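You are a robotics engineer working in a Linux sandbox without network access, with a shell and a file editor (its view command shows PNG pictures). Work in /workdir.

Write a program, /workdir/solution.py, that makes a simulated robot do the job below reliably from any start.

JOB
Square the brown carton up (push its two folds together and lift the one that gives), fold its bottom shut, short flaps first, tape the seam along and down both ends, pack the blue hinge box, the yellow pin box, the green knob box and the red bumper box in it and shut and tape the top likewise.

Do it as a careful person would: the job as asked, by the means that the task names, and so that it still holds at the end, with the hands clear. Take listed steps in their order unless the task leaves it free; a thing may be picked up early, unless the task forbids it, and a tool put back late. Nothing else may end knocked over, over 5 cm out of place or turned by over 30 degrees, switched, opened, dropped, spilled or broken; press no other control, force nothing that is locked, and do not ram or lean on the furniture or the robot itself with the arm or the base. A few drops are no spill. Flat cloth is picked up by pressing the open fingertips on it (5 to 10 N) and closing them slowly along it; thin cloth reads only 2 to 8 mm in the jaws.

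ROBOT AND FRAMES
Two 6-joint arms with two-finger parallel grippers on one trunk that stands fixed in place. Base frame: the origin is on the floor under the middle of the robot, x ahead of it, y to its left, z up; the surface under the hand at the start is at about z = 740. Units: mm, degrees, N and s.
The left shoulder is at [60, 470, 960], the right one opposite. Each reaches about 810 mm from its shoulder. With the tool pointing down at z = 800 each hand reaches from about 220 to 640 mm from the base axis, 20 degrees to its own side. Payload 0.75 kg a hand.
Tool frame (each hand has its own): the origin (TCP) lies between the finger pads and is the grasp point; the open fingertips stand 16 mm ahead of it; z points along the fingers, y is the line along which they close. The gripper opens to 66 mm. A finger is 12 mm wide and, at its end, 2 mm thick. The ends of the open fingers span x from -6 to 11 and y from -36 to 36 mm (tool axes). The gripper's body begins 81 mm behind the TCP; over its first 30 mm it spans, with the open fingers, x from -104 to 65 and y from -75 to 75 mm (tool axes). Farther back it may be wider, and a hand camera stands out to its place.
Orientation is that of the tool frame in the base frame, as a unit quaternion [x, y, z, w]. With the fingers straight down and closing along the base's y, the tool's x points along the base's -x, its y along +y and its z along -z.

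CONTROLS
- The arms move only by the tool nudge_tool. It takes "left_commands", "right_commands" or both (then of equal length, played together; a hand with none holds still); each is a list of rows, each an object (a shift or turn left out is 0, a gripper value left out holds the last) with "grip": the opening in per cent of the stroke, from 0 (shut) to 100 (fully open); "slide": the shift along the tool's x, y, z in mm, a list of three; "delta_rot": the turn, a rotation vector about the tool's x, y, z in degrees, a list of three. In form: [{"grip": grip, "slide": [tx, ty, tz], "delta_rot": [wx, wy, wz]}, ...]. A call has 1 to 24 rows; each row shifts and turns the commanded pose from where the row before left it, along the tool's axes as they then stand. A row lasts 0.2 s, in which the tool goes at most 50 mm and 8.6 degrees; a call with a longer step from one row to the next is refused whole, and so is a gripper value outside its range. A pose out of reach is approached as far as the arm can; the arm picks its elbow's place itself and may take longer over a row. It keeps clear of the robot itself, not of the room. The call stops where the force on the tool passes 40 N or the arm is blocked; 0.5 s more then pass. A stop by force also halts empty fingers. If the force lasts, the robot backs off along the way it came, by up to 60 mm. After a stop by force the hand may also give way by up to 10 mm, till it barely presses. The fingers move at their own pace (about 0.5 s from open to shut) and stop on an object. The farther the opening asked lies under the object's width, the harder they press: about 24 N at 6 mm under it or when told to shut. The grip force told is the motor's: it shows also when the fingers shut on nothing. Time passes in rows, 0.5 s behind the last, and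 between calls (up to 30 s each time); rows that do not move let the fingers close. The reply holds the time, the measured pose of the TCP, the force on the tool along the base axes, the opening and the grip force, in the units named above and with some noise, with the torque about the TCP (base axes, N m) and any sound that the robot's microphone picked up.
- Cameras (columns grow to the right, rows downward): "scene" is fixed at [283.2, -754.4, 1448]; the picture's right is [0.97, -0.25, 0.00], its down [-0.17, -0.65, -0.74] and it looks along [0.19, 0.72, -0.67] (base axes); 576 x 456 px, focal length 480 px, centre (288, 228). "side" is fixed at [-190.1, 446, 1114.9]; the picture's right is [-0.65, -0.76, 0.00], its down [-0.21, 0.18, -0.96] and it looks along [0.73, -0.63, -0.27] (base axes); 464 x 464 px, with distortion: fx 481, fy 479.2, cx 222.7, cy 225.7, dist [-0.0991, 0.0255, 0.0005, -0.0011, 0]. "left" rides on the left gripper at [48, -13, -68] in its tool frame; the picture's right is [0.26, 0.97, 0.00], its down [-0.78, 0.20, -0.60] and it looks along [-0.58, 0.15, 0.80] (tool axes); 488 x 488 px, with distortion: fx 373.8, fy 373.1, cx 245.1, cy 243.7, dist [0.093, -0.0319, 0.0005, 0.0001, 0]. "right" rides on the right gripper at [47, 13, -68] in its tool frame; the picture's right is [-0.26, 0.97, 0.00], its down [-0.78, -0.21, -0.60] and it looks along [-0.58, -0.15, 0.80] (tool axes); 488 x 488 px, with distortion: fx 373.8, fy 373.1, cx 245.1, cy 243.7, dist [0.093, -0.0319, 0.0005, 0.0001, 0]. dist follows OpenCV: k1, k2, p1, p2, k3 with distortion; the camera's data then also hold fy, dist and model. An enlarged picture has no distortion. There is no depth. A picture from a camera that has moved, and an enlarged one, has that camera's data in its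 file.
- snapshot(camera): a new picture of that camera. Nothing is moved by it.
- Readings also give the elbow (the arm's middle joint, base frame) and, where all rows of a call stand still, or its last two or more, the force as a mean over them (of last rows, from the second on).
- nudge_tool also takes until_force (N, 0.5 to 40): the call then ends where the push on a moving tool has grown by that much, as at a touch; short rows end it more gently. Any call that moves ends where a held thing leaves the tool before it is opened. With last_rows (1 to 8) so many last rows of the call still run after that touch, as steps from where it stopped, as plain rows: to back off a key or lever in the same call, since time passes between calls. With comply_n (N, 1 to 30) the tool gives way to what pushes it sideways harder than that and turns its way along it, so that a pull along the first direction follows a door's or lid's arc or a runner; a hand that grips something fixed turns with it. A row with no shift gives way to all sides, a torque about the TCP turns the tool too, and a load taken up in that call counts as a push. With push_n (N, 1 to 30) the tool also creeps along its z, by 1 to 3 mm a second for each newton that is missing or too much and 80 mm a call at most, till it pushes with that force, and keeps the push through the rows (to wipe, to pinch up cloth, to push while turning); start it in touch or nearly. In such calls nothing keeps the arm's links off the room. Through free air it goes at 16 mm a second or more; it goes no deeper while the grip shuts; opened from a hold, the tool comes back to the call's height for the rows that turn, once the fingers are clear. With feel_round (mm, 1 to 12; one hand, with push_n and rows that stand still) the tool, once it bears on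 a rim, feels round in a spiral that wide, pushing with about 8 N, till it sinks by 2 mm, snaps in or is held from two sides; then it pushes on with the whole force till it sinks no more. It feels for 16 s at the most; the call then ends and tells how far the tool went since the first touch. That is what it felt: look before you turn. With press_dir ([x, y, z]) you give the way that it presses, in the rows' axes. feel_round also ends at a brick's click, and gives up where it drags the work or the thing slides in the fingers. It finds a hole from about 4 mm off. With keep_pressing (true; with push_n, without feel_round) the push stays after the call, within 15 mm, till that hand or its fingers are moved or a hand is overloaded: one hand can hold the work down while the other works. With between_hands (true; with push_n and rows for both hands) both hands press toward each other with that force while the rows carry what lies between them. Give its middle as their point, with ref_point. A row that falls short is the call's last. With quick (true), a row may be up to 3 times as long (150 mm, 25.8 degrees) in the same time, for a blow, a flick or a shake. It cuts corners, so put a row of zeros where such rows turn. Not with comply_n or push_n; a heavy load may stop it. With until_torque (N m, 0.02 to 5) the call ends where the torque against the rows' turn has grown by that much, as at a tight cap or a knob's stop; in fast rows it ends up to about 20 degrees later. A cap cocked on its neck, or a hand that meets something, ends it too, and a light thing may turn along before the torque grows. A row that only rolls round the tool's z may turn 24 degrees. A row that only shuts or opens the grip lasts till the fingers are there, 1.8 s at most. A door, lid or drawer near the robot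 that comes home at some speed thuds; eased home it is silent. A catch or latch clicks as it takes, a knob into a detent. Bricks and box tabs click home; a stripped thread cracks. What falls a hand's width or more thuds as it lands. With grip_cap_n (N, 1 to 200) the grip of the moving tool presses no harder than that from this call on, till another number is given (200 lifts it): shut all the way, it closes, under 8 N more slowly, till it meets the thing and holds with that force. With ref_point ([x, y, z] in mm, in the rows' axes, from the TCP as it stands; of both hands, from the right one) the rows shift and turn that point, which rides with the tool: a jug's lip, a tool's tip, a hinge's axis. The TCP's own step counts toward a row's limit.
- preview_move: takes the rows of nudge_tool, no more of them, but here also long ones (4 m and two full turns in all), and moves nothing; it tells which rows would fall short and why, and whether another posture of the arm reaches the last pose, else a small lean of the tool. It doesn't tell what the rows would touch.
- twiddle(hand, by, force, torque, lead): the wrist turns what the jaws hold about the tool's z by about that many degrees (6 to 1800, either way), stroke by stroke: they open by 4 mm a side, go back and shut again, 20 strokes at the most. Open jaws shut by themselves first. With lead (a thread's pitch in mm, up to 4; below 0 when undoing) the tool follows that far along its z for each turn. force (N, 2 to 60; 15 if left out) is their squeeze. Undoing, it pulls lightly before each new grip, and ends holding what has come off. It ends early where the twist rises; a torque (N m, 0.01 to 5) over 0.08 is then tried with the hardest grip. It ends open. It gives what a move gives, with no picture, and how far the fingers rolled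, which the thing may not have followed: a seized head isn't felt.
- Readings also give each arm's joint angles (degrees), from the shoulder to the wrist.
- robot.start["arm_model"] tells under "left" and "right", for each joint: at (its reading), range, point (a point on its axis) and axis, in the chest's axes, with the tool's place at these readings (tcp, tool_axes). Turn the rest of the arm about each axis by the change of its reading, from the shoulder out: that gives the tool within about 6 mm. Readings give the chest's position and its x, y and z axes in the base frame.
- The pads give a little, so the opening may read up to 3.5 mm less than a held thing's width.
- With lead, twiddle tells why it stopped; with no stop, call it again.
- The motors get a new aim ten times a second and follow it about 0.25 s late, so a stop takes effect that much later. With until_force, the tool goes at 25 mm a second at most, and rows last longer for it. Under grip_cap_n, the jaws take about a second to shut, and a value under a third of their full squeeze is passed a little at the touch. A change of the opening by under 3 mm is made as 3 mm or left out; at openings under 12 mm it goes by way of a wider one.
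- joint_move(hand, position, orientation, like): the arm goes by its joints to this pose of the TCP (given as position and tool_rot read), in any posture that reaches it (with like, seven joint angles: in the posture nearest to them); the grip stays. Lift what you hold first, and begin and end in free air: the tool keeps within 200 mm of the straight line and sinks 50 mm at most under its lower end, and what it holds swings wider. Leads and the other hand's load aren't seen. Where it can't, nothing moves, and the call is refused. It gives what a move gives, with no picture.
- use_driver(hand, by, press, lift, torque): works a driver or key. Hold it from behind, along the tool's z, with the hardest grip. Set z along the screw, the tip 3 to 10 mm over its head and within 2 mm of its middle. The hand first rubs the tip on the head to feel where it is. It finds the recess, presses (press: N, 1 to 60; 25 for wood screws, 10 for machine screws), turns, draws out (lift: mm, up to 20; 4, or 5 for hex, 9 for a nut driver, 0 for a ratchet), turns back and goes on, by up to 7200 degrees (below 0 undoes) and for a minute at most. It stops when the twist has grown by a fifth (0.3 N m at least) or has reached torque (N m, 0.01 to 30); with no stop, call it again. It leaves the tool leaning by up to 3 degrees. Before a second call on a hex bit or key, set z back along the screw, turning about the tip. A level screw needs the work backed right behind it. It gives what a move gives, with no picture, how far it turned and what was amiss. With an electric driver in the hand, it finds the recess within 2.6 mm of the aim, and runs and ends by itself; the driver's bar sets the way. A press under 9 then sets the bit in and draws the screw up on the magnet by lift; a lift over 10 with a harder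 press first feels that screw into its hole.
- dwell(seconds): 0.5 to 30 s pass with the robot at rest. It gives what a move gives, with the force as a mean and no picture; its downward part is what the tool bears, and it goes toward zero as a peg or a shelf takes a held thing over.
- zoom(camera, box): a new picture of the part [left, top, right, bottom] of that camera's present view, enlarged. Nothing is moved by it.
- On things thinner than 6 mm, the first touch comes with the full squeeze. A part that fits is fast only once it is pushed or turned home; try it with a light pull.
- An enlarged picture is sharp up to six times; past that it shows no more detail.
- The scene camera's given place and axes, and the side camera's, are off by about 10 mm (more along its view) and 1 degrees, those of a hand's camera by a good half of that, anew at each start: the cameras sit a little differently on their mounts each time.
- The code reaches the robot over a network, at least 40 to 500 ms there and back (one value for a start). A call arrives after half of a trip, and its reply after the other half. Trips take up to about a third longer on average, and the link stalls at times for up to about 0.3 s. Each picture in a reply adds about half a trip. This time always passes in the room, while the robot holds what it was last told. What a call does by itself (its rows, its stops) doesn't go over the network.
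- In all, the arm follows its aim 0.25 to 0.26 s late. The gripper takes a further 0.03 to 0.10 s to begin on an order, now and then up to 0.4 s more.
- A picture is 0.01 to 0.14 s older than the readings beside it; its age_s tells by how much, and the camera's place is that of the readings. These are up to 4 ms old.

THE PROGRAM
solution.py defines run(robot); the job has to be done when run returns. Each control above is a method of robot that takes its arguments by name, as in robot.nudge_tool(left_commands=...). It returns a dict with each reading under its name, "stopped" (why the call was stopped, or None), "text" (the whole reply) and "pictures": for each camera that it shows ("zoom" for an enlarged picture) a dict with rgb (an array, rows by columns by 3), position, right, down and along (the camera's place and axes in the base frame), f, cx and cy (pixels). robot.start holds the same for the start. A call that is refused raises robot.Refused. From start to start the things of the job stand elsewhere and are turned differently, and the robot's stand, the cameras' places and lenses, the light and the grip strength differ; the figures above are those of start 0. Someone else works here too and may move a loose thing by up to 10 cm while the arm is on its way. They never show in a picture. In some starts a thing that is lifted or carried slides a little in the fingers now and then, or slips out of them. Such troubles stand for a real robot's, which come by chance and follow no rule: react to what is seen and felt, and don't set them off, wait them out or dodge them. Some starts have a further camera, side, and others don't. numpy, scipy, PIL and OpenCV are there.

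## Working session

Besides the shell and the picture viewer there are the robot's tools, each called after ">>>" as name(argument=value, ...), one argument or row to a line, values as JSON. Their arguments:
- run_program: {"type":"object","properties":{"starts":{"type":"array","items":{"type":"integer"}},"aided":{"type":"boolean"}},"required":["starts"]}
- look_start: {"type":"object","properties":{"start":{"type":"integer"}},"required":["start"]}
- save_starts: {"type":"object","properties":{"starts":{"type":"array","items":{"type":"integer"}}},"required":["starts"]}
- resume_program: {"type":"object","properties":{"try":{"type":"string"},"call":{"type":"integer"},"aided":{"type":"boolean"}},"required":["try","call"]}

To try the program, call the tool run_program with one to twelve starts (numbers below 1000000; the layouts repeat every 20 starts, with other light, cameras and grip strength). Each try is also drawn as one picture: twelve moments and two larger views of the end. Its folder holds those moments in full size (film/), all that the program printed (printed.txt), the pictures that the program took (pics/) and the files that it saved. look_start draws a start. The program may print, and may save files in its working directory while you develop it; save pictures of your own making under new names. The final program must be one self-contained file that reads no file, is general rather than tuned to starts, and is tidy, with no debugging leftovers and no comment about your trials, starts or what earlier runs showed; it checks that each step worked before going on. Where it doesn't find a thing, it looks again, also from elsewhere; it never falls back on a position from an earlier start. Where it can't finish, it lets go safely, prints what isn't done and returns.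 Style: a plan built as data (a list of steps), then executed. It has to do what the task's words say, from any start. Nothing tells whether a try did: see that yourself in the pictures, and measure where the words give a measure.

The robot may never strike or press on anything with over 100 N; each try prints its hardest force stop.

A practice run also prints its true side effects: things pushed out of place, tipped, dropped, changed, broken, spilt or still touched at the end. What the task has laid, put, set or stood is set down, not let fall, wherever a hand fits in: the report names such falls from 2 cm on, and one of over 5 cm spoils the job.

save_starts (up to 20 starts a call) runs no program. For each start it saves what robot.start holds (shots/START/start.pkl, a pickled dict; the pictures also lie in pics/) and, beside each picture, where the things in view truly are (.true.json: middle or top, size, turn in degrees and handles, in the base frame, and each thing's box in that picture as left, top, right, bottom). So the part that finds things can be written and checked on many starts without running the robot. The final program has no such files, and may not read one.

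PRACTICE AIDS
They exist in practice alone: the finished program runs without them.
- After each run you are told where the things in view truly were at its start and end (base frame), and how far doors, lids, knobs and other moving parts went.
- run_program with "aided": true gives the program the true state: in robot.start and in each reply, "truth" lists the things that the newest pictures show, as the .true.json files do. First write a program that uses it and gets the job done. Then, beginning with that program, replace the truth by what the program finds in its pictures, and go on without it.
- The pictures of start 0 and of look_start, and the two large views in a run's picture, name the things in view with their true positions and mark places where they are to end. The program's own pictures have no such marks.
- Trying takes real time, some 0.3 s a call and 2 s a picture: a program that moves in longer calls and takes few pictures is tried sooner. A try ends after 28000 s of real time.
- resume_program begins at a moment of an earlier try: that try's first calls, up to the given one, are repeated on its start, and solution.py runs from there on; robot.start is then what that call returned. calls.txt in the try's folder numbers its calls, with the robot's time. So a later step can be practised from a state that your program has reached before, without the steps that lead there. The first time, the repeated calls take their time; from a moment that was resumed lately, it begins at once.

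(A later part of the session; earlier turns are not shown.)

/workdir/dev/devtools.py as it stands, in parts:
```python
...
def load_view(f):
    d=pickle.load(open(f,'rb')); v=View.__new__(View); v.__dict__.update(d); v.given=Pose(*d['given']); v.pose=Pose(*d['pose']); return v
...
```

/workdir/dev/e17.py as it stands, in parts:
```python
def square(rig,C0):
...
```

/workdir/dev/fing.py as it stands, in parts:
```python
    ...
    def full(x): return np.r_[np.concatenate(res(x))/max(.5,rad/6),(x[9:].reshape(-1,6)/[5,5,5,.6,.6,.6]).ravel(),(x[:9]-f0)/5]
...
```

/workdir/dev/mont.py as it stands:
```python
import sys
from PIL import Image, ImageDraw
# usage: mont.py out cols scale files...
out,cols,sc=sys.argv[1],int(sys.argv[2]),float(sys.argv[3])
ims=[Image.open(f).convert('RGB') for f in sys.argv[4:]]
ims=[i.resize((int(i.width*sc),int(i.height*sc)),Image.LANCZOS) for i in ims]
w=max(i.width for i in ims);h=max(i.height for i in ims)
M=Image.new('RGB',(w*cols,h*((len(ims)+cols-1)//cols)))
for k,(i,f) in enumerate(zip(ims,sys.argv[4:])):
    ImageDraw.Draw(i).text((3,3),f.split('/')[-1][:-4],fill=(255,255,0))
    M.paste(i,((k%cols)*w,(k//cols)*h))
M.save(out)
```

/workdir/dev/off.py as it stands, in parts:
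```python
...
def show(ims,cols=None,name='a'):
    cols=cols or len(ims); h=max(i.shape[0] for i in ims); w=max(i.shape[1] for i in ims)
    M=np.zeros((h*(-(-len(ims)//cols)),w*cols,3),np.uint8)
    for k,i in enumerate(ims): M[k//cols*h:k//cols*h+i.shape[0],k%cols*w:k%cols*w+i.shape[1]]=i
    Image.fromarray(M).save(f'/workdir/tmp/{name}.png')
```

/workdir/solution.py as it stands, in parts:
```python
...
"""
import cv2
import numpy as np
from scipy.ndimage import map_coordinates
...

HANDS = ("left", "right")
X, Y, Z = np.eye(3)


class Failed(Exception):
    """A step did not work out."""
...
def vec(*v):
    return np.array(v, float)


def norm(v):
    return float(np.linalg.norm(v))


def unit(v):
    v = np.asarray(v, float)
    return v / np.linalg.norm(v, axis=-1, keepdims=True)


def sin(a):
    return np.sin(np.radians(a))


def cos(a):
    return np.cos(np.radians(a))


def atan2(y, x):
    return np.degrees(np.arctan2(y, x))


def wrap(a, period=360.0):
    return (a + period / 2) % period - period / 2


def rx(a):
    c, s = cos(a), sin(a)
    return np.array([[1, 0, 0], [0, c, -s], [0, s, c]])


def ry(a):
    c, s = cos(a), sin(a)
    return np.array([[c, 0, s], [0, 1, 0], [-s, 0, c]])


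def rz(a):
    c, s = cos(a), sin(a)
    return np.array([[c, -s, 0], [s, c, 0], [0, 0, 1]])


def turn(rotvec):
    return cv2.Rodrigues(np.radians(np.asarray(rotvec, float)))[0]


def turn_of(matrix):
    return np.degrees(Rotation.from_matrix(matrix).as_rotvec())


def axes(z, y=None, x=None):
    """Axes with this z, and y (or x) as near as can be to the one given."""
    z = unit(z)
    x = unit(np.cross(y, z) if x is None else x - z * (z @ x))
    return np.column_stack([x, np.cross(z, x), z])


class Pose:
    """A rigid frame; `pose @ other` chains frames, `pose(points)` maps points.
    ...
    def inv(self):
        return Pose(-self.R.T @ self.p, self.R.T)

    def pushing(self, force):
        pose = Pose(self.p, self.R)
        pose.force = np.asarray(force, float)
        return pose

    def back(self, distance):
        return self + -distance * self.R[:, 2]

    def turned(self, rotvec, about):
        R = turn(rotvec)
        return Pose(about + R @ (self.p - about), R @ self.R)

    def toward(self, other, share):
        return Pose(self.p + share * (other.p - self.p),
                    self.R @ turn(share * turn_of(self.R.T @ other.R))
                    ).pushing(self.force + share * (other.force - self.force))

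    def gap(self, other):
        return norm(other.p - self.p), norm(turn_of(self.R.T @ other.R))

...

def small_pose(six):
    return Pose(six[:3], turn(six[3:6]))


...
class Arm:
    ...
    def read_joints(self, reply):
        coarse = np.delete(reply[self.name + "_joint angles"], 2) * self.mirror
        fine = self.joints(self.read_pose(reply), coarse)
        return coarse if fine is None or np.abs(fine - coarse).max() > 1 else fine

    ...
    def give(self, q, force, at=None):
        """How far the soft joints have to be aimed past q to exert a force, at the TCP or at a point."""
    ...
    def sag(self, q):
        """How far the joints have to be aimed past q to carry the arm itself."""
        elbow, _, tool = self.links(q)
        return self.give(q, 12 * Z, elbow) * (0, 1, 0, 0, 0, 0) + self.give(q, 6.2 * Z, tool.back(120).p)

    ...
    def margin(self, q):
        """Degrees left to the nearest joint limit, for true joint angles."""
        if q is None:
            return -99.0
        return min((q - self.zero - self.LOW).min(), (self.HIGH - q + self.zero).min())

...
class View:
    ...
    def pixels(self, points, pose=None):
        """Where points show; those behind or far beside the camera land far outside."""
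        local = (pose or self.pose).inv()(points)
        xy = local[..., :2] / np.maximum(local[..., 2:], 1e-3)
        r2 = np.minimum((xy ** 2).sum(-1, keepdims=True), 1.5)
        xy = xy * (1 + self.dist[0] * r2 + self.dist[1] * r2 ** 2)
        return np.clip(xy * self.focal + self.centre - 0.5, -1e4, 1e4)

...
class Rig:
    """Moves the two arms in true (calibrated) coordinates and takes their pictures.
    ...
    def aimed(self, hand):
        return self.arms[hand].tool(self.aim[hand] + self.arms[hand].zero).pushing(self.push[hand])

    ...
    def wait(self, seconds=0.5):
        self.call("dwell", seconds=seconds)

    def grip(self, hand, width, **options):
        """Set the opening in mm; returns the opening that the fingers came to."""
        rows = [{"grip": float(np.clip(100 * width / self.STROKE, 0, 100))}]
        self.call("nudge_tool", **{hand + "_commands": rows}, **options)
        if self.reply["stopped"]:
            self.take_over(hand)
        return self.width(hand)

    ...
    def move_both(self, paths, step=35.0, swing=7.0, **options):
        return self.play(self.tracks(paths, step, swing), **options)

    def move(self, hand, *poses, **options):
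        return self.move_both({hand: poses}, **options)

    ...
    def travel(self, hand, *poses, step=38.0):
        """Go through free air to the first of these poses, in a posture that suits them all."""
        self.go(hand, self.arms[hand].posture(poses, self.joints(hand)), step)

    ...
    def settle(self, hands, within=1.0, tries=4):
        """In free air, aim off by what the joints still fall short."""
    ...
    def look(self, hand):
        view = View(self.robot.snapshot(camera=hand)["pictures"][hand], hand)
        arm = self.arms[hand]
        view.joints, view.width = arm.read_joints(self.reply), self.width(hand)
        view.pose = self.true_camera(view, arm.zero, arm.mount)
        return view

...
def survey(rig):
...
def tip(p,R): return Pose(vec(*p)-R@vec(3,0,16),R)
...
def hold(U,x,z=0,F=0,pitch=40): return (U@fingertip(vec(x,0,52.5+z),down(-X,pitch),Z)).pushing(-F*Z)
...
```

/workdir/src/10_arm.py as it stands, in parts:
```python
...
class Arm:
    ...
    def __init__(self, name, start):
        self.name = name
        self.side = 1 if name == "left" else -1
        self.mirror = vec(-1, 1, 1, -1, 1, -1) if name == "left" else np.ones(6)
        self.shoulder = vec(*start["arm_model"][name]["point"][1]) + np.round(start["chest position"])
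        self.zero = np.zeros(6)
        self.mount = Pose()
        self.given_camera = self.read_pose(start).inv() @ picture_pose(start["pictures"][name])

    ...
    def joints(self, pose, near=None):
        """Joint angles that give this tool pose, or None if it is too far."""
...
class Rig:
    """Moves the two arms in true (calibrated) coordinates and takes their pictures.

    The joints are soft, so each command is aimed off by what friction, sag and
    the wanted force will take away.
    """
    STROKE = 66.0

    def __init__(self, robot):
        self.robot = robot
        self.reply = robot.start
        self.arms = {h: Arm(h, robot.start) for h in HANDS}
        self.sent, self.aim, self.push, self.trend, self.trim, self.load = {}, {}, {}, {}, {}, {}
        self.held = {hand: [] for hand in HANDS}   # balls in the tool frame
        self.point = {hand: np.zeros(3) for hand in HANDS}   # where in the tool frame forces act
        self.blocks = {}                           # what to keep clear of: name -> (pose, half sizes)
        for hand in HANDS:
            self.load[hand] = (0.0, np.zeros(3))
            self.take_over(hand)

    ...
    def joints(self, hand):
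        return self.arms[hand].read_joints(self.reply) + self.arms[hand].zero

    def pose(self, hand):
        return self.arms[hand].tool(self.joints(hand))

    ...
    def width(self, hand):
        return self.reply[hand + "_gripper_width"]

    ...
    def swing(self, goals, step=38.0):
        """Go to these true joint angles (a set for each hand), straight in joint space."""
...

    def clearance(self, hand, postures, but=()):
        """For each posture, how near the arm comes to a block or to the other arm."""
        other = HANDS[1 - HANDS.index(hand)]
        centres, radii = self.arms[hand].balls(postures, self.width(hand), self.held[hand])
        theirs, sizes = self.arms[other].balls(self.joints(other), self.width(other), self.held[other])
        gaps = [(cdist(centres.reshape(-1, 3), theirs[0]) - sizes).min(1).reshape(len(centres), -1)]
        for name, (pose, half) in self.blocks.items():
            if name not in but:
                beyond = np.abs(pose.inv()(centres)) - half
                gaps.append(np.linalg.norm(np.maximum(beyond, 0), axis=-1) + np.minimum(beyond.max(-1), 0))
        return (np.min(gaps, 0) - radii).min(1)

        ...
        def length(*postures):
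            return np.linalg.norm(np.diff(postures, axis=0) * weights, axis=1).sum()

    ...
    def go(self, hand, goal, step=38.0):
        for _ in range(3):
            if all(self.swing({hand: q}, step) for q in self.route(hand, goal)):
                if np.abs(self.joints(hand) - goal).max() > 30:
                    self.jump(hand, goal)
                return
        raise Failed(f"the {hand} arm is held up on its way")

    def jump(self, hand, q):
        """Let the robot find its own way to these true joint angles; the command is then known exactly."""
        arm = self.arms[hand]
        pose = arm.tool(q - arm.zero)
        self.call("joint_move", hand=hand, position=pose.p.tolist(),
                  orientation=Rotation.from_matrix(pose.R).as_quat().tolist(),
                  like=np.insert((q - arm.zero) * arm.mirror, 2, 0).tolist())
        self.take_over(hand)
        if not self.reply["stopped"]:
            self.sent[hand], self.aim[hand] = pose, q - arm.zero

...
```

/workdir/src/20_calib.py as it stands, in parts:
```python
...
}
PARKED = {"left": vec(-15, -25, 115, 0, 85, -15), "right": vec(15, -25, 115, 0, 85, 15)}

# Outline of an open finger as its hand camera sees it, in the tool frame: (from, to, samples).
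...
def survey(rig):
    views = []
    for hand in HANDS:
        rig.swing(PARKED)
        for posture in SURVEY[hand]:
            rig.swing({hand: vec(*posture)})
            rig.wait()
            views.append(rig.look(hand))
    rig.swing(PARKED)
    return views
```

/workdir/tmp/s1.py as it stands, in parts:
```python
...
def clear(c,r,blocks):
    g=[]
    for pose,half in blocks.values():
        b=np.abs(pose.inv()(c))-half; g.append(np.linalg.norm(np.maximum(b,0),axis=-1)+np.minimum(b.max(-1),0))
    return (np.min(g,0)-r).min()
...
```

View /workdir/start0/pics/000_scene.png

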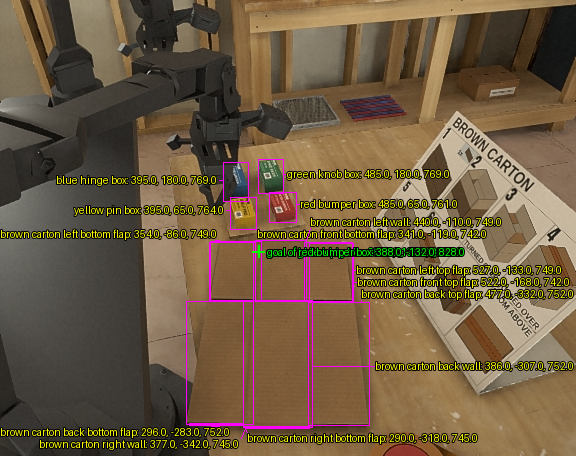

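```bash
cd /workdir; python3 - <<'E'
import json,glob,collections,pickle
names=collections.Counter()
for s in range(20):
    T={}
    for f in glob.glob(f'shots/{s}/pics/*.true.json'):
        for t in json.load(open(f))['things']: T[t['name']]=t
    names.update(T.keys())
    st=pickle.load(open(f'shots/{s}/start.pkl','rb'))
    print(s,[(n[:8],t.get('centre'),t.get('yaw')) for n,t in T.items() if not any(k in n for k in('flap','wall','inside',' box'))],st['chest position'],list(st['pictures']))
print(names)
E
cat runs/072_start17/calls.txt | tail -3; ls -la --time-style=full-iso runs/072_start17 | head -30
```

```text
0 [('brown ca', [431.0, -144.0, 742.0], -105.0)] [0.0, 0.1, 960.1] ['scene', 'right', 'left', 'side']
1 [('brown ca', [467.0, -139.0, 742.0], -100.0), ('spares b', [446.0, 138.0, 744.0], -94.0)] [0.1, -0.0, 960.1] ['scene', 'right', 'left', 'side']
2 [('brown ca', [435.0, -176.0, 742.0], -86.0), ('spares b', [440.0, 125.0, 744.0], -90.0), ('carton l', [763.0, -198.0, 873.0], -99.0)] [-0.1, -0.0, 960.0] ['scene', 'right', 'left', 'side']
3 [('brown ca', [427.0, -151.0, 742.0], -87.0), ('spares b', [429.0, 131.0, 744.0], -83.0)] [-0.0, 0.0, 959.9] ['scene', 'right', 'left', 'side']
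4 [('brown ca', [453.0, -137.0, 742.0], -90.0), ('spares b', [447.0, 130.0, 744.0], -92.0)] [-0.0, 0.1, 960.0] ['scene', 'right', 'left', 'side']
5 [('brown ca', [431.0, -179.0, 742.0], -107.0), ('spares b', [450.0, 132.0, 744.0], -97.0)] [-0.2, 0.1, 959.9] ['scene', 'right', 'left', 'side']
6 [('brown ca', [458.0, -142.0, 742.0], -89.0), ('spares b', [425.0, 156.0, 744.0], -74.0)] [-0.1, -0.2, 960.0] ['scene', 'right', 'left', 'side']
7 [('brown ca', [435.0, -149.0, 742.0], -89.0), ('spares b', [442.0, 131.0, 744.0], -92.0)] [0.1, 0.0, 960.1] ['scene', 'right', 'left', 'side']
8 [('brown ca', [413.0, -172.0, 742.0], -100.0), ('spares b', [442.0, 134.0, 744.0], -90.0)] [0.1, -0.2, 960.0] ['scene', 'right', 'left', 'side']
9 [('brown ca', [419.0, -130.0, 742.0], -91.0)] [-0.0, -0.1, 960.1] ['scene', 'right', 'left', 'side']
10 [('brown ca', [416.0, -170.0, 742.0], -76.0), ('spares b', [440.0, 125.0, 744.0], -90.0)] [-0.0, 0.1, 959.9] ['scene', 'right', 'left', 'side']
11 [('brown ca', [444.0, -178.0, 742.0], -95.0), ('spares b', [440.0, 125.0, 744.0], -90.0)] [-0.1, 0.1, 959.9] ['scene', 'right', 'left', 'side']
12 [('brown ca', [465.0, -182.0, 742.0], -89.0), ('spares b', [439.0, 130.0, 744.0], -87.0)] [-0.0, -0.1, 960.0] ['scene', 'right', 'left', 'side']
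13 [('brown ca', [466.0, -178.0, 742.0], -92.0), ('spares b', [455.0, 131.0, 744.0], -104.0)] [0.1, -0.1, 960.0] ['scene', 'right', 'left', 'side']
14 [('brown ca', [449.0, -124.0, 742.0], -100.0), ('spares b', [435.0, 138.0, 744.0], -88.0)] [-0.2, -0.1, 960.0] ['scene', 'right', 'left', 'side']
15 [('brown ca', [422.0, -169.0, 742.0], -105.0), ('spares b', [464.0, 141.0, 744.0], -113.0)] [0.2, 0.1, 960.1] ['scene', 'right', 'left', 'side']
16 [('brown ca', [463.0, -189.0, 742.0], -83.0), ('spares b', [417.0, 131.0, 744.0], -69.0)] [0.0, 0.0, 959.8] ['scene', 'right', 'left', 'side']
17 [('brown ca', [440.0, -150.0, 742.0], -90.0), ('spares b', [440.0, 125.0, 744.0], -90.0)] [0.1, -0.1, 960.1] ['scene', 'right', 'left', 'side']
18 [('brown ca', [440.0, -150.0, 742.0], -90.0), ('spares b', [440.0, 125.0, 744.0], -90.0)] [0.1, -0.1, 960.0] ['scene', 'right', 'left', 'side']
19 [('brown ca', [440.0, -150.0, 742.0], -90.0), ('spares b', [440.0, 125.0, 744.0], -90.0)] [-0.1, -0.2, 960.0] ['scene', 'right', 'left', 'side']
Counter({'brown carton': 20, 'blue hinge box': 20, 'brown carton inside': 20, 'yellow pin box': 20, 'green knob box': 20, 'red bumper box': 20, 'brown carton front bottom flap': 20, 'brown carton left bottom flap': 20, 'brown carton left wall': 20, 'brown carton back bottom flap': 20, 'brown carton back wall': 20, 'brown carton left top flap': 20, 'brown carton front top flap': 20, 'brown carton right bottom flap': 18, 'spares board': 18, 'brown carton right wall': 16, 'brown carton back top flap': 5, 'carton leaflet': 1})
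417 901.1 s dwell
418 901.3 s zoom
419 901.8 s zoom
total 4320
drwxr-xr-x  4 agent agent    4096 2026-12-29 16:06:10.749642393 +0000 .
drwxr-xr-x 75 agent agent    4096 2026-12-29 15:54:07.765611898 +0000 ..
-rw-r--r--  1 agent agent    9378 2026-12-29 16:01:15.217781755 +0000 a.ck
-rw-r--r--  1 agent agent    9291 1970-01-01 00:00:00.000000000 +0000 calls.txt
-rw-r--r--  1 agent agent    9285 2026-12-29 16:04:18.524333666 +0000 d.ck
-rw-r--r--  1 agent agent    9284 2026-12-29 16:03:40.953636075 +0000 e.ck
-rw-r--r--  1 agent agent    9164 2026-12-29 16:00:09.932973789 +0000 f.ck
drwxr-xr-x  2 agent agent    4096 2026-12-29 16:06:10.729642392 +0000 film
-rw-r--r--  1 agent agent 1250578 1970-01-01 00:00:00.000000000 +0000 film.png
-rw-r--r--  1 agent agent    9320 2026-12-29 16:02:29.526769565 +0000 g.ck
-rw-r--r--  1 agent agent  715285 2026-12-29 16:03:03.727927597 +0000 h1.pkl
-rw-r--r--  1 agent agent  206481 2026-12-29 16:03:03.721634504 +0000 h1.png
-rw-r--r--  1 agent agent    9025 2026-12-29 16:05:36.818458246 +0000 p.ck
drwxr-xr-x  2 agent agent    4096 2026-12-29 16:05:38.685693952 +0000 pics
-rw-r--r--  1 agent agent    7118 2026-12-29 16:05:36.818458246 +0000 printed.txt
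-rw-r--r--  1 agent agent    9374 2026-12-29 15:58:57.284502037 +0000 s.ck
-rw-r--r--  1 agent agent  646502 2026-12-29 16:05:38.830582565 +0000 s2.pkl
-rw-r--r--  1 agent agent  274300 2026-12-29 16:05:38.825641046 +0000 s2.png
-rw-r--r--  1 agent agent  788583 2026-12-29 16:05:37.795958105 +0000 s3.pkl
-rw-r--r--  1 agent agent  318402 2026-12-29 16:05:37.789641003 +0000 s3.png
-rw-r--r--  1 agent agent   63509 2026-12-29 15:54:07.772114332 +0000 solution.py
-rw-r--r--  1 agent agent    9267 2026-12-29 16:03:06.573998213 +0000 t.ck
-rw-r--r--  1 agent agent    9150 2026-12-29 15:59:22.575126096 +0000 w.ck
```

```bash
cd /workdir; python3 dev/mont.py tmp/a.png 4 0.75 cal/17_*.png
```

```text
Traceback (most recent call last):
  File "/workdir/dev/mont.py", line 5, in <module>
    ims=[Image.open(f).convert('RGB') for f in sys.argv[4:]]
         ~~~~~~~~~~^^^
FileNotFoundError: [Errno 2] No such file or directory: 'cal/17_*.png'
```

View /workdir/tmp/a.png

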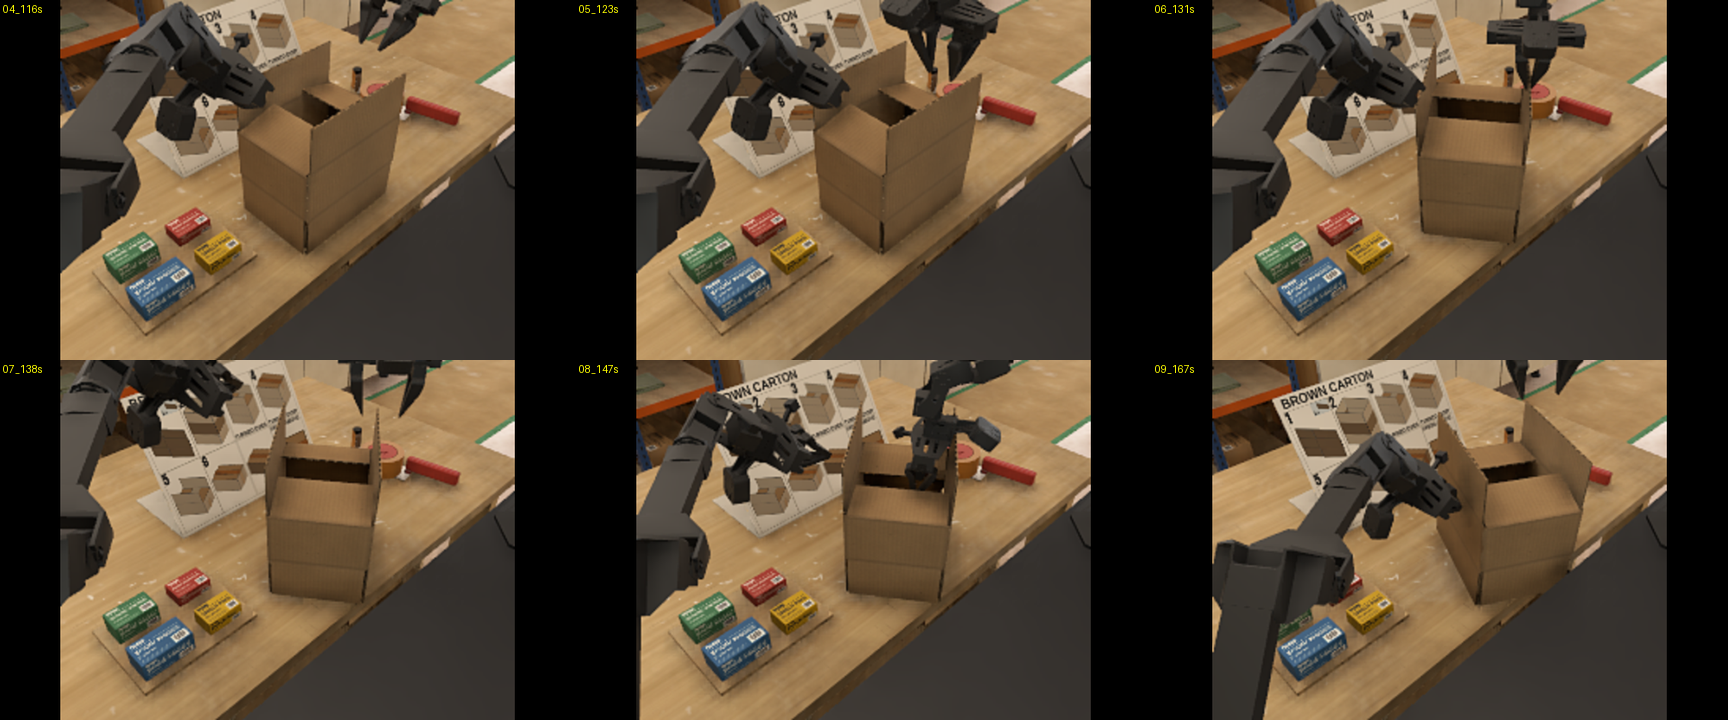

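```bash
cd /workdir; ls cal | head -50; python3 - <<'E'
exec(open('dev/off.py').read())
fs=sorted(glob.glob('cal/17_*.pkl'))
show([cv2.resize(load_view(f).rgb,None,fx=.8,fy=.8,interpolation=cv2.INTER_AREA) for f in fs],4)
E
```

```text
17.pkTraceback (most recent call last):
  File "<stdin>", line 3, in <module>
  File "<string>", line 22, in show
ValueError: max() iterable argument is empty
```

View /workdir/tmp/a.png

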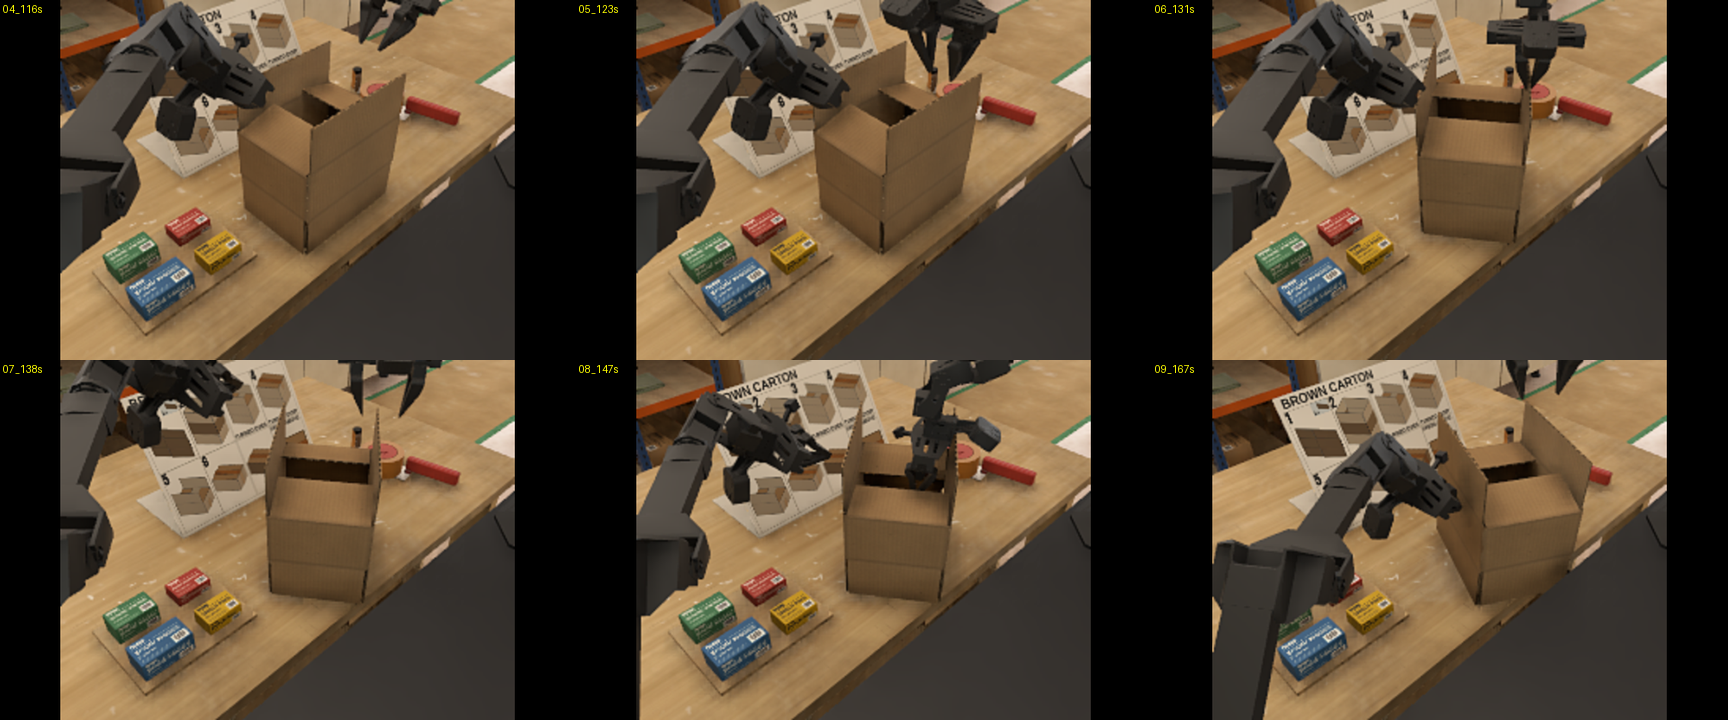

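```bash
cd /workdir; for d in runs/00*; do echo $d $(ls $d | wc -l) $(ls $d | grep -c pkl) $(ls $d/pics | wc -l); done; ls runs/009*/ runs/008*/ | head -60 | tr '\n' ' '; ls runs/009*/pics | head -5
```

```text
runs/002_start6 1 0 8
runs/003_start6 9 0 14
runs/004_start17 14 0 16
runs/005_start17 24 0 28
runs/006_start17 122 57 122
runs/006_start5 122 57 122
runs/007_start17 24 9 26
runs/008_start17 6 0 10
runs/009_start17 30 12 34
runs/008_start17/: calls.txt film film.png pics printed.txt solution.py  runs/009_start17/: cal00.pkl cal00.png cal01.pkl cal01.png cal02.pkl cal02.png cal03.pkl cal03.png cal04.pkl cal04.png cal05.pkl cal05.png cal06.pkl cal06.png cal07.pkl cal07.png cal08.pkl cal08.png cal09.pkl cal09.png cal10.pkl cal10.png cal11.pkl cal11.png calls.txt film film.png pics printed.txt solution.py 000_left.json
000_left.png
000_right.json
000_right.png
000_scene.json
```

```bash
cd /workdir; python3 dev/mont.py tmp/b.png 4 0.8 runs/009_start17/cal*.png && echo ok
```

```text
ok
```

View /workdir/tmp/b.png

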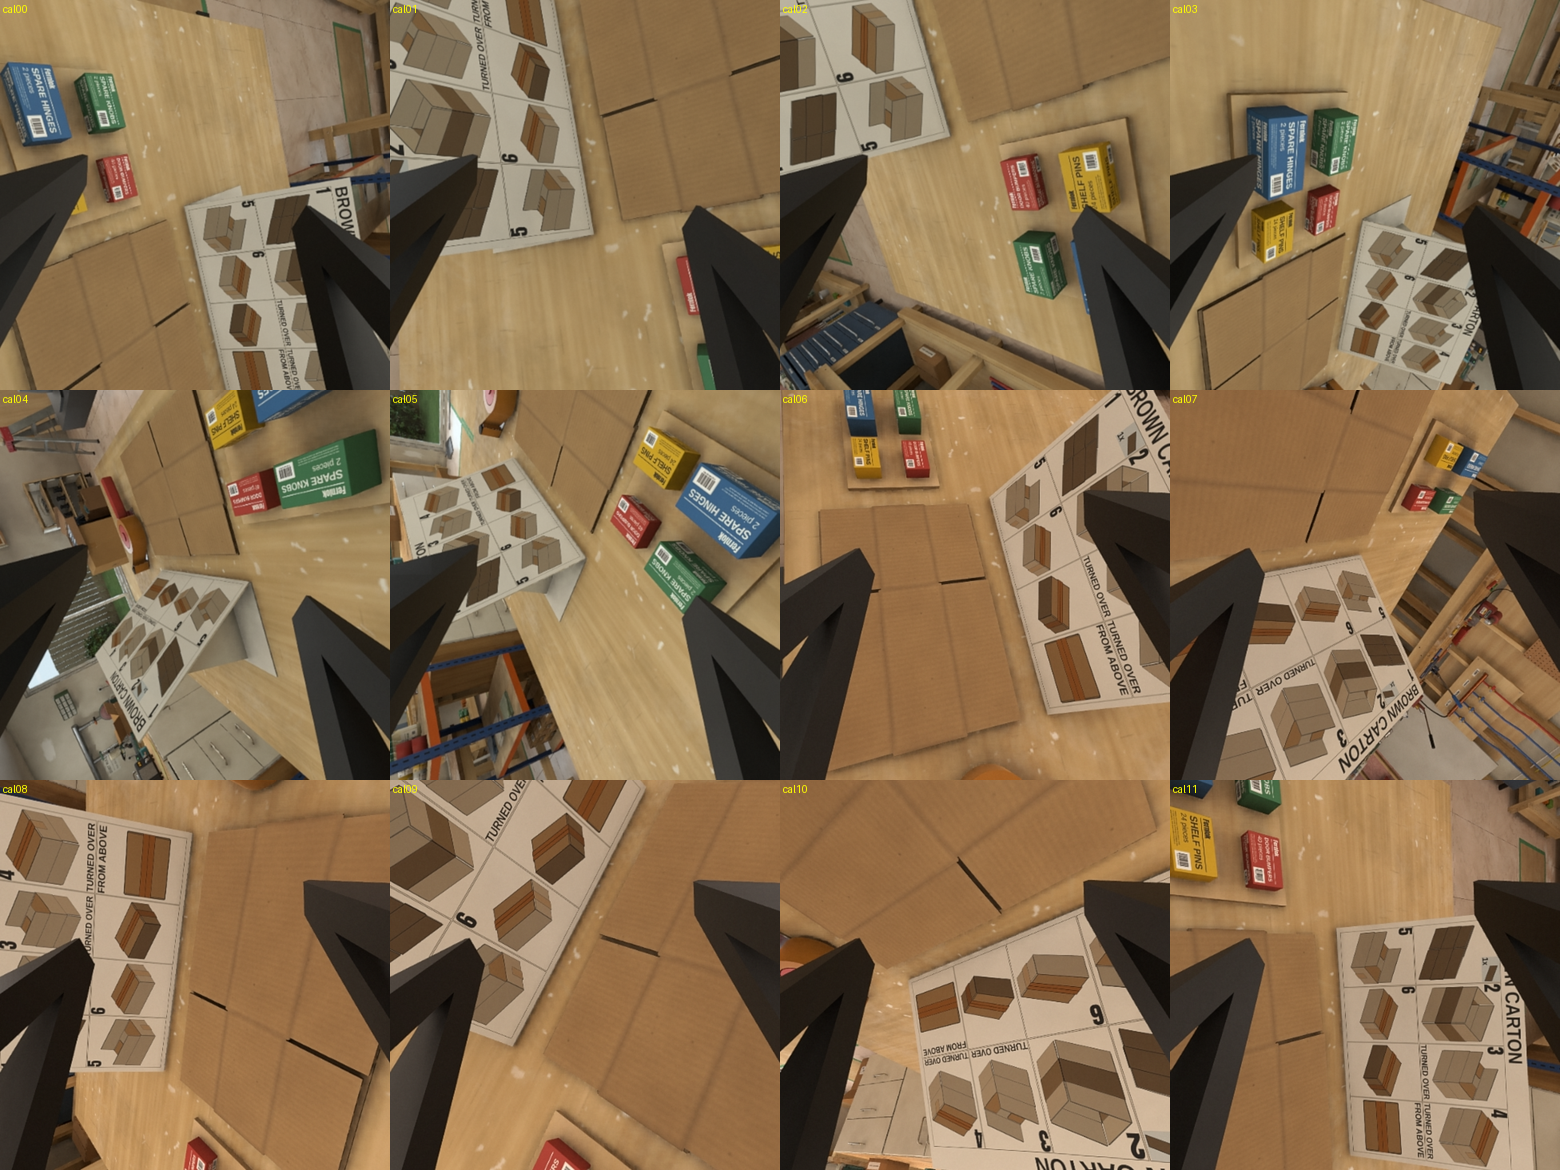

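```bash
cd /workdir; df -h . | tail -1; mkdir -p old; cp -r src old/src7; 
python3 - <<'E'
import re
p='src/10_arm.py'; s=open(p).read()
s=s.replace('''        self.blocks = {}                           # what to keep clear of: name -> (pose, half sizes)''','''        self.blocks = {}                           # the things to keep clear of, by name''')
s=s.replace('''        for name, (pose, half) in self.blocks.items():
            if name not in but:
                beyond = np.abs(pose.inv()(centres)) - half
                gaps.append(np.linalg.norm(np.maximum(beyond, 0), axis=-1) + np.minimum(beyond.max(-1), 0))
''','''        for pose, half in self.solids(but):
            beyond = np.abs(pose.inv()(centres)) - half
            gaps.append(np.linalg.norm(np.maximum(beyond, 0), axis=-1) + np.minimum(beyond.max(-1), 0))
''')
s=s.replace('''    def clearance(self, hand, postures, but=()):
        """For each posture, how near the arm comes to a block or to the other arm."""
        other = HANDS[1 - HANDS.index(hand)]
        centres, radii = self.arms[hand].balls(postures, self.width(hand), self.held[hand])
        theirs, sizes = self.arms[other].balls(self.joints(other), self.width(other), self.held[other])
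        gaps = [(cdist(centres.reshape(-1, 3), theirs[0]) - sizes).min(1).reshape(len(centres), -1)]
''','''    def solids(self, but=()):
        return [solid for name, thing in self.blocks.items() if name not in but for solid in thing.solids()]

    def balls(self, hand):
        centres, radii = self.arms[hand].balls(self.joints(hand), self.width(hand), self.held[hand])
        return centres[0], radii

    def clearance(self, hand, postures, but=()):
        """For each posture, how near the arm comes to a block or to the other arm."""
        centres, radii = self.arms[hand].balls(postures, self.width(hand), self.held[hand])
        theirs, sizes = self.balls(OTHER[hand])
        gaps = [(cdist(centres.reshape(-1, 3), theirs) - sizes).min(1).reshape(len(centres), -1)]
''')
s=s.replace('''        self.side = 1 if name == "left" else -1
''','')
s=s.replace('''    def jump(self, hand, q):''','''    def park(self, *hands):
        for hand in hands:
            self.go(hand, self.PARKED[hand])

    def jump(self, hand, q):''')
s=s.replace('''    STROKE = 66.0
''','''    STROKE = 66.0
    PARKED = {"left": vec(-15, -25, 115, 0, 85, -15), "right": vec(15, -25, 115, 0, 85, 15)}
''')
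open(p,'w').write(s)
p='src/00_head.py'; s=open(p).read()
s=s.replace('''HANDS = ("left", "right")
''','''HANDS = ("left", "right")
OTHER = {"left": "right", "right": "left"}
SIDE = {"left": 1, "right": -1}
''').replace('import cv2\n','from itertools import product\n\nimport cv2\n')
s=s.replace('''def small_pose(six):''','''def placed(x, y, z, yaw=0.0, roll=0.0):
    return Pose((x, y, z), rz(yaw) @ rx(roll))


def small_pose(six):''')
open(p,'w').write(s)
p='src/20_calib.py'; s=open(p).read()
s=s.replace('''PARKED = {"left": vec(-15, -25, 115, 0, 85, -15), "right": vec(15, -25, 115, 0, 85, 15)}
''','').replace('rig.swing(PARKED)','rig.swing(rig.PARKED)')
open(p,'w').write(s)
E
grep -n "\.side" src/*.py
cat > src/30_things.py <<'E'


# ---------------------------------------------------------------- the things of the job

TABLE = 740.0


def cuboid(low, high):
    """A solid as (its middle, its half sizes), from two corners."""
    return Pose((vec(*low) + high) / 2), (vec(*high) - low) / 2


class Thing:
    """Something rigid that is made of cuboids."""

    def __init__(self, pose, *parts):
        self.pose, self.parts = pose, parts

    def solids(self):
        return [(self.pose @ middle, half) for middle, half in self.parts]


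class Carton:
    """The carton's walls and flaps.

    Its frame lies in the middle of the walls: z toward the end that is worked on,
    x toward the left (short) wall, y toward the near (long) wall.
    """
    SIDES = LEFT, NEAR, RIGHT, FAR = range(4)
    HALF_LENGTH, HALF_WIDTH, CARD = 120.0, 85.0, 3.5   # the first two to the walls' inner faces
    LONG_CREASE, SHORT_CREASE, FLAP = 50.6, 47.0, 85.5
    END = HALF_LENGTH + CARD            # outer face of a short wall
    FLANK = HALF_WIDTH + CARD           # outer face of a long wall
    LID = LONG_CREASE + CARD / 2        # outer face of a shut end
    FLOOR = -SHORT_CREASE + CARD / 2    # inner face of the shut lower end
    RIM = LONG_CREASE + FLAP            # edge of an unfolded long flap
    FLAT = 88.0                         # the skew of the flat carton

    def __init__(self, pose, skew=0.0, upper=(0, 0, 0, 0), lower=0.0):
        self.pose, self.skew = pose, skew
        self.upper, self.lower = vec(*upper), lower   # how far the flaps are folded in

    def solids(self):
        short = (self.HALF_LENGTH * X, rz(-self.skew) @ X, self.HALF_WIDTH, self.SHORT_CREASE)
        long = (self.HALF_WIDTH * rz(-self.skew) @ Y, Y, self.HALF_LENGTH, self.LONG_CREASE)
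        solids = []
        for (middle, out, half, crease), sign, upper in zip((short, long) * 2, (1, 1, -1, -1), self.upper):
            wall = self.pose @ Pose(sign * (middle + out * self.CARD / 2), axes(Z, y=sign * out))
            solids.append((wall, vec(half, self.CARD / 2, crease)))
            for end, angle in ((wall, upper), (wall @ Pose(R=ry(180)), self.lower)):
                solids.append((end @ Pose(crease * Z, rx(angle)) @ Pose(self.FLAP / 2 * Z),
                               vec(half - 3, self.CARD / 2, self.FLAP / 2)))
        return solids


class Gun(Thing):
    """The tape gun; in its frame x runs along the handle to the head and z is up as it lies."""
    HEIGHT = 29.0
    ROLLER, ROLLER_RADIUS = vec(141.5, -51, 0), 12.0
    WEIGHT, BALANCE = 3.5, vec(30, 0, 0)
    HANDLE_WIDTH = 22.0
    BALLS = np.array([(36, 13.5, 0, 62), (143.5, -46.5, 0, 30), (95, -25, 0, 40),
                      (-100, -15, 0, 25), (-140, -15, 0, 25)])
    GRASP = Pose((-42, -15, 0), axes(vec(1, 0, -1), x=Z))   # the tool's pose on the handle

    def __init__(self, pose):
        super().__init__(pose, cuboid((-153, -27, -29), (-18, -2, 15)), cuboid((-18, -63, -29), (155, 68, 29)))


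class Box(Thing):
    """One of the boxes to pack; its frame lies in the middle of its underside, x along its length."""

    def __init__(self, name, size, hue, seat):
        self.name, self.size, self.hue = name, vec(*size), hue
        self.seat = seat   # its place on the carton's floor
        super().__init__(Pose(), (Pose(size[2] / 2 * Z), self.size / 2))


BOXES = [("blue hinge box", (95, 50, 40), 210, (30, -32)),
         ("yellow pin box", (70, 45, 30), 46, (-62, 32)),
         ("green knob box", (80, 45, 40), 140, (28, 32)),
         ("red bumper box", (70, 45, 25), 358, (-62, -32))]
BOARD = TABLE + 9   # the top of the board that they wait on

FURNITURE = {"table": Thing(Pose(), cuboid((255, -900, 0), (1100, 400, TABLE))),
             "stand": Thing(Pose(), cuboid((-400, -330, 0), (185, 330, 840)))}
E
```

```text
/dev/vda        252G  2.3G   79G   3% /
```

```bash
cd /workdir; cat > src/40_see.py <<'E'


# ---------------------------------------------------------------- seeing

def behind(eye, points, solids):
    """Which of the points a cuboid hides from the eye."""
    hidden = np.zeros(len(points), bool)
    for pose, half in solids:
        start, ways = pose.inv()(eye), (points - eye) @ pose.R + 1e-9
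        a, b = (-half - start) / ways, (half - start) / ways
        enter, leave = np.minimum(a, b).max(1), np.maximum(a, b).min(1)
        hidden |= (enter < leave) & (leave > 0) & (enter < 1 - 1.5 / np.linalg.norm(ways, axis=1))
    return hidden


def behind_balls(eye, points, centres, radii):
    ways, length = unit(points - eye), np.linalg.norm(points - eye, axis=1, keepdims=True)
    along = np.clip(ways @ (centres - eye).T, 0, length)
    return (np.linalg.norm(eye + along[..., None] * ways[:, None] - centres, axis=-1) < radii).any(1)


def viewpoints(rig, hand, points, distance, but=(), steep=60):
    """Postures from which a hand's camera has a free view of these points, the handiest first."""
    arm, target, postures, costs = rig.arms[hand], points.mean(0), [], []
    for bearing, height, roll in product(range(0, 360, 30), (-15, 0, 15), range(0, 360, 45)):
        along = -rz(bearing) @ ry(-min(steep + height, 85)) @ X
        camera = Pose(target - distance * along, axes(along, y=-Z) @ rz(roll) @ rx(-10))
        for room, q in arm.ways([camera @ arm.camera.inv()]):
            if room > 8 and abs(q[4]) > 15:
                postures.append(q)
                costs.append(np.abs(q - rig.joints(hand)) @ (2, 1, 1, 0.5, 0.5, 0.4) + 3 * abs(height))
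    found = []
    for q, cost, room in zip(postures, costs, rig.clearance(hand, postures) if postures else []):
        if room > 35:
            eye = (arm.tool(q) @ arm.camera).p
            hidden = behind_balls(eye, points, *rig.balls(OTHER[hand])) | behind(eye, points, rig.solids(but))
            found.append((cost + 1000 * hidden.mean(), q))
    return [q for _, q in sorted(found, key=lambda pair: pair[0])]


def look_at(rig, hand, points, distance, **options):
    """Take pictures of these points, each from another side, for as long as the caller asks for more."""
    if rig.width(hand) < 60:
        rig.grip(hand, 66)
    eyes = []
    for q in viewpoints(rig, hand, points, distance, **options):
        eye = (rig.arms[hand].tool(q) @ rig.arms[hand].camera).p
        if len(eyes) < 3 and all(norm(eye - other) > distance / 3 for other in eyes):
            eyes.append(eye)
            rig.go(hand, q)
            rig.wait()
            yield rig.look(hand)


def corners(solids):
    return np.vstack([pose(half * list(product((-1, 1), repeat=3))) for pose, half in solids])


def see_carton(job, hand="right", free=()):
    for view in look_at(job.rig, hand, corners(job.carton.solids()), 420, but=("carton",)):
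        if fit_carton(job, view, free):
            return job.carton.pose
    raise Failed("the carton is not to be seen as it should be")


def glance_at_carton(job, hand):
    fit_carton(job, job.rig.look(hand), ())
    return job.carton.pose


def see_gun(job):
    for view in look_at(job.rig, "right", corners(job.gun.solids()), 380, but=("gun",), steep=70):
        if fit_gun(job, view):
            return job.gun.pose
    raise Failed("the tape gun is not to be seen")


def see_box(job, hand, box):
    for view in look_at(job.rig, hand, corners(box.solids()), 280, but=(box.name,), steep=65):
        if fit_box(job, view, box):
            return box.pose
    raise Failed(f"the {box.name} is not to be seen")


def see_hold(job):
    fit_hold(job, job.rig.look("right"))
    return job.hold
E
cat > src/50_erect.py <<'E'


# ---------------------------------------------------------------- squaring and moving the carton

def fingertip(point, along, camera, finger=0, width=66.0):
    """The tool's pose with the end of its fingers (finger 1 or -1: of that one alone) at a point."""
    R = axes(along, x=camera)
    return Pose(point - R @ vec(3, finger * (width / 2 + 1), 16), R)


def down(heading, pitch):
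    return unit(heading) * cos(pitch) - Z * sin(pitch)


def at_level(point, z):
    return vec(point[0], point[1], z)


def slide_flat(job, goal):
    """Press two fingertips on the flat carton and slide it to where both hands reach its folds."""
    rig, carton = job.rig, job.carton
    touch = fingertip(-6.5 * Y, Y, Z)
    for _ in range(5):
        shift, twist = see_carton(job).gap(goal)
        if shift < 12 and twist < 4:
            return
        start, end = carton.pose @ touch, carton.pose.toward(goal, 1.08) @ touch
        pull = unit(end.p - start.p) * min(4, shift / 8) - 8 * Z
        rig.travel("right", start + 50 * Z, start, end)
        rig.move("right", start + 10 * Z)
        rig.move("right", start, start.pushing(-8 * Z), step=5)
        rig.move("right", start.toward(end, 0.15).pushing(pull), end.pushing(pull), step=15, swing=3)
        rig.move("right", end, end + 50 * Z, step=15)
        carton.pose = goal
    raise Failed("the flat carton does not slide into place")


def feel_table(rig, hand, pose, height):
    """Touch the table with a fingertip that this pose has at a height; tells how high the table feels."""
    rig.move(hand, pose - (height - 3) * Z, (pose - height * Z).pushing(-4 * Z), step=4)
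    return rig.pose(hand).p[2] - pose.p[2] + height


def square_up(job):
    """Push the two folds together, lift the right one and bend the walls past square."""
    rig, carton = job.rig, job.carton
    left, _, front = carton.pose.R.T
    hinge = at_level(carton.pose.p, TABLE) + (Carton.HALF_LENGTH + Carton.HALF_WIDTH) * left
    raised = 0.0

    def fixed_fold(angle):   # it is pushed to the right as the carton opens, to where the carton is wanted
        return hinge - left * np.interp(angle, (25, 70), (0, 100))

    def moving_fold(angle):
        return (fixed_fold(angle) + (Carton.CARD + 2 * Carton.HALF_WIDTH * sin(angle)) * Z
                - 2 * (Carton.HALF_LENGTH + Carton.HALF_WIDTH * cos(angle)) * left)

    def stop(angle):
        pitch = np.interp(angle, (40, 70), (66, 42))
        return fingertip(fixed_fold(angle) + left + 1.5 * Z, down(-left, pitch), front, 1, 2)

    def lift(angle):
        return fingertip(moving_fold(angle) + raised * Z, down(left, 70), front, -1)

    def squeeze(*angles):
        paths = {"left": [], "right": []}
        for angle in angles:
            push = (np.interp(angle, (2, 2.1, 10, 25, 50), (4, 18, 18, 10, 7))
                    * unit(fixed_fold(angle) + Carton.CARD * Z - moving_fold(angle))
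                    - np.interp(angle, (70, 90), (0, 3)) * Z)
            paths["left"].append(stop(angle).pushing(-(push @ left) * left - 2 * Z))
            paths["right"].append(lift(angle).pushing(push))
        rig.move_both(paths, step=6)

    rig.grip("left", 0)
    rig.travel("left", stop(2) + 8 * left + 60 * Z, stop(2), stop(97))
    rig.travel("right", lift(2) - 14 * left + 60 * Z, lift(2), lift(90), lift(134))
    rig.move_both({"left": [stop(2) + 8 * left + 10 * Z], "right": [lift(2) - 14 * left + 10 * Z]}, step=15)
    raised = feel_table(rig, "right", lift(2) - 14 * left, moving_fold(2)[2] - TABLE - 0.4)
    note(job, f"table felt {raised:.1f}")
    rig.move_both({"left": [stop(2) + 8 * left], "right": [lift(2) - 10 * left]}, step=5)
    rig.settle(["right"])
    squeeze(2, 2.1, 4, 7, 10, 15, 20, 25, 32, 40)
    note(job, "opening")
    squeeze(48, 55, 62, 70, 80, 90, 97)
    rig.move("right", lift(97).pushing(2 * left - 8 * Z))
    rig.move("left", stop(97) + 10 * left, stop(97) + 40 * left + 60 * Z, stop(97) + 150 * (left + Z))
    rig.move("right", *[lift(a).pushing(np.interp(a, (97, 125), (2, 0)) * left - np.interp(a, (97, 125), (8, 5)) * Z)
                        for a in np.linspace(97, 134, 9)], step=10)
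    rig.wait(4)
    note(job, "overbent")
    rig.move("right", *[lift(a).pushing(-np.interp(a, (88, 135), (0, 5)) * Z) for a in np.linspace(134, 88, 10)],
             lift(88) - 30 * left + 10 * Z, lift(88) - 100 * left + 60 * Z, step=10)
    carton.pose = Pose(fixed_fold(90) - Carton.HALF_LENGTH * left + Carton.FLANK * Z, carton.pose.R)
    carton.skew = 0.0
    see_carton(job, free=("skew",))
    if abs(carton.skew) > 15:
        raise Failed("the carton does not stay square")


def clamp(pose, hand, at, roll, pitch, gap=0.0, force=0.0):
    """A hand's two fingertips on its end wall, at (y, z); with no roll they lie across the tube."""
    inward = -SIDE[hand] * X
    R = rx(roll) @ axes(down(inward, pitch), x=-Z)
    end = vec(3 - 5 * np.clip(pitch / 12, -1, 1), 0, 16)
    return (pose @ Pose(vec(0, *at) - (Carton.END + gap) * inward - R @ end, R)).pushing(force * pose.R @ inward)


def carry(job, path, at, rolls, pitches, force, width):
    """Clamp the carton between the two hands and take it through these poses."""
    rig = job.rig

    def hands(*stations):
        return {h: [clamp(path[i], h, at, roll, pitches[i], gap, push) + up * Z for i, gap, push, up in stations]
                for h, roll in zip(HANDS, rolls)}

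    before, after = hands((0, 20, 0, 30), (0, 20, 0, 0)), hands((-1, 22, 0, 0), (-1, 25, 0, 60))
    held = hands(*[(i, 0, force, 0) for i in range(len(path))])
    for hand in HANDS:
        rig.grip(hand, width)
        rig.travel(hand, *before[hand], *held[hand], *after[hand])
    rig.move_both(before)
    rig.move_both(hands((0, 0, 0, 0), (0, 0, force, 0)), step=5)
    note(job, "clamped")
    rig.move_both({h: poses[1:3] for h, poses in held.items()}, step=12, swing=4)
    note(job, "lifted")
    rig.move_both({h: poses[3:-1] for h, poses in held.items()}, step=15, swing=5)
    note(job, "over")
    rig.move_both(hands((-1, 0, force, -1), (-1, 0, 0, 0), (-1, 22, 0, 0)), step=4)
    rig.move_both(after)
    job.carton.pose = path[-1]


def stand_up(job, goal):
    """Stand the open tube on its top flaps."""
    start = job.carton.pose
    swung = [Pose((start + 85 * Z).toward(goal + 35 * Z, share).p, start.toward(goal, share).R)
             for share in (0.2, 0.5, 0.8, 1)]
    path = [start, start + 40 * Z, *swung, goal + 8 * Z, goal]
    carry(job, path, (-22, 0), (0, 180), np.zeros(len(path)), 6, 66)
    job.rig.park("left")
    see_carton(job, free=("skew",))


def drag(job, goal):
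    """Pinch the standing near flap and drag the carton to its place."""
    rig, carton = job.rig, job.carton
    for _ in range(3):
        shift, twist = carton.pose.gap(Pose(at_level(goal.p, carton.pose.p[2]), goal.R))
        if shift < 12 and twist < 4:
            return
        path = [carton.pose.toward(Pose(at_level(goal.p, carton.pose.p[2]), goal.R), s) for s in np.linspace(0, 1, 7)]
        pinches = [Pose((0, Carton.FLANK - Carton.CARD / 2, Carton.RIM - 8), axes(-Z, x=s * X)) for s in (1, -1)]
        pinch = max(pinches, key=lambda pinch: rig.arms["right"].room([pose @ pinch for pose in path]))
        poses = [pose @ pinch for pose in path]
        rig.grip("right", 40)
        rig.travel("right", poses[0] + 60 * Z, *poses)
        rig.move("right", poses[0], step=12)
        rig.grip("right", 0, grip_cap_n=14)
        note(job, "pinched")
        rig.move("right", *[pose + 2 * Z for pose in poses], poses[-1], step=10, swing=4)
        rig.grip("right", 40, grip_cap_n=200)
        rig.move("right", poses[-1] + 60 * Z, step=15)
        carton.pose = path[-1]
        see_carton(job, free=("skew", "short flaps"))
    raise Failed("the carton does not follow the hand")


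def tip_over(job, goal):
    """Lay the carton, shut end up, on its far wall, so that its open end faces the robot."""
    carton = job.carton
    start = carton.pose
    swung = [placed(*(start.p + share * (goal.p - start.p))[:2], TABLE + height,
                    start.yaw + share * wrap(goal.yaw - start.yaw), roll)
             for share, height, roll in ((0.7, 160, 0), (1, 175, 30), (1, 160, 60), (1, 110, 88))]
    path = [start, start + 20 * Z, *swung, goal @ Pose(R=rx(180))]
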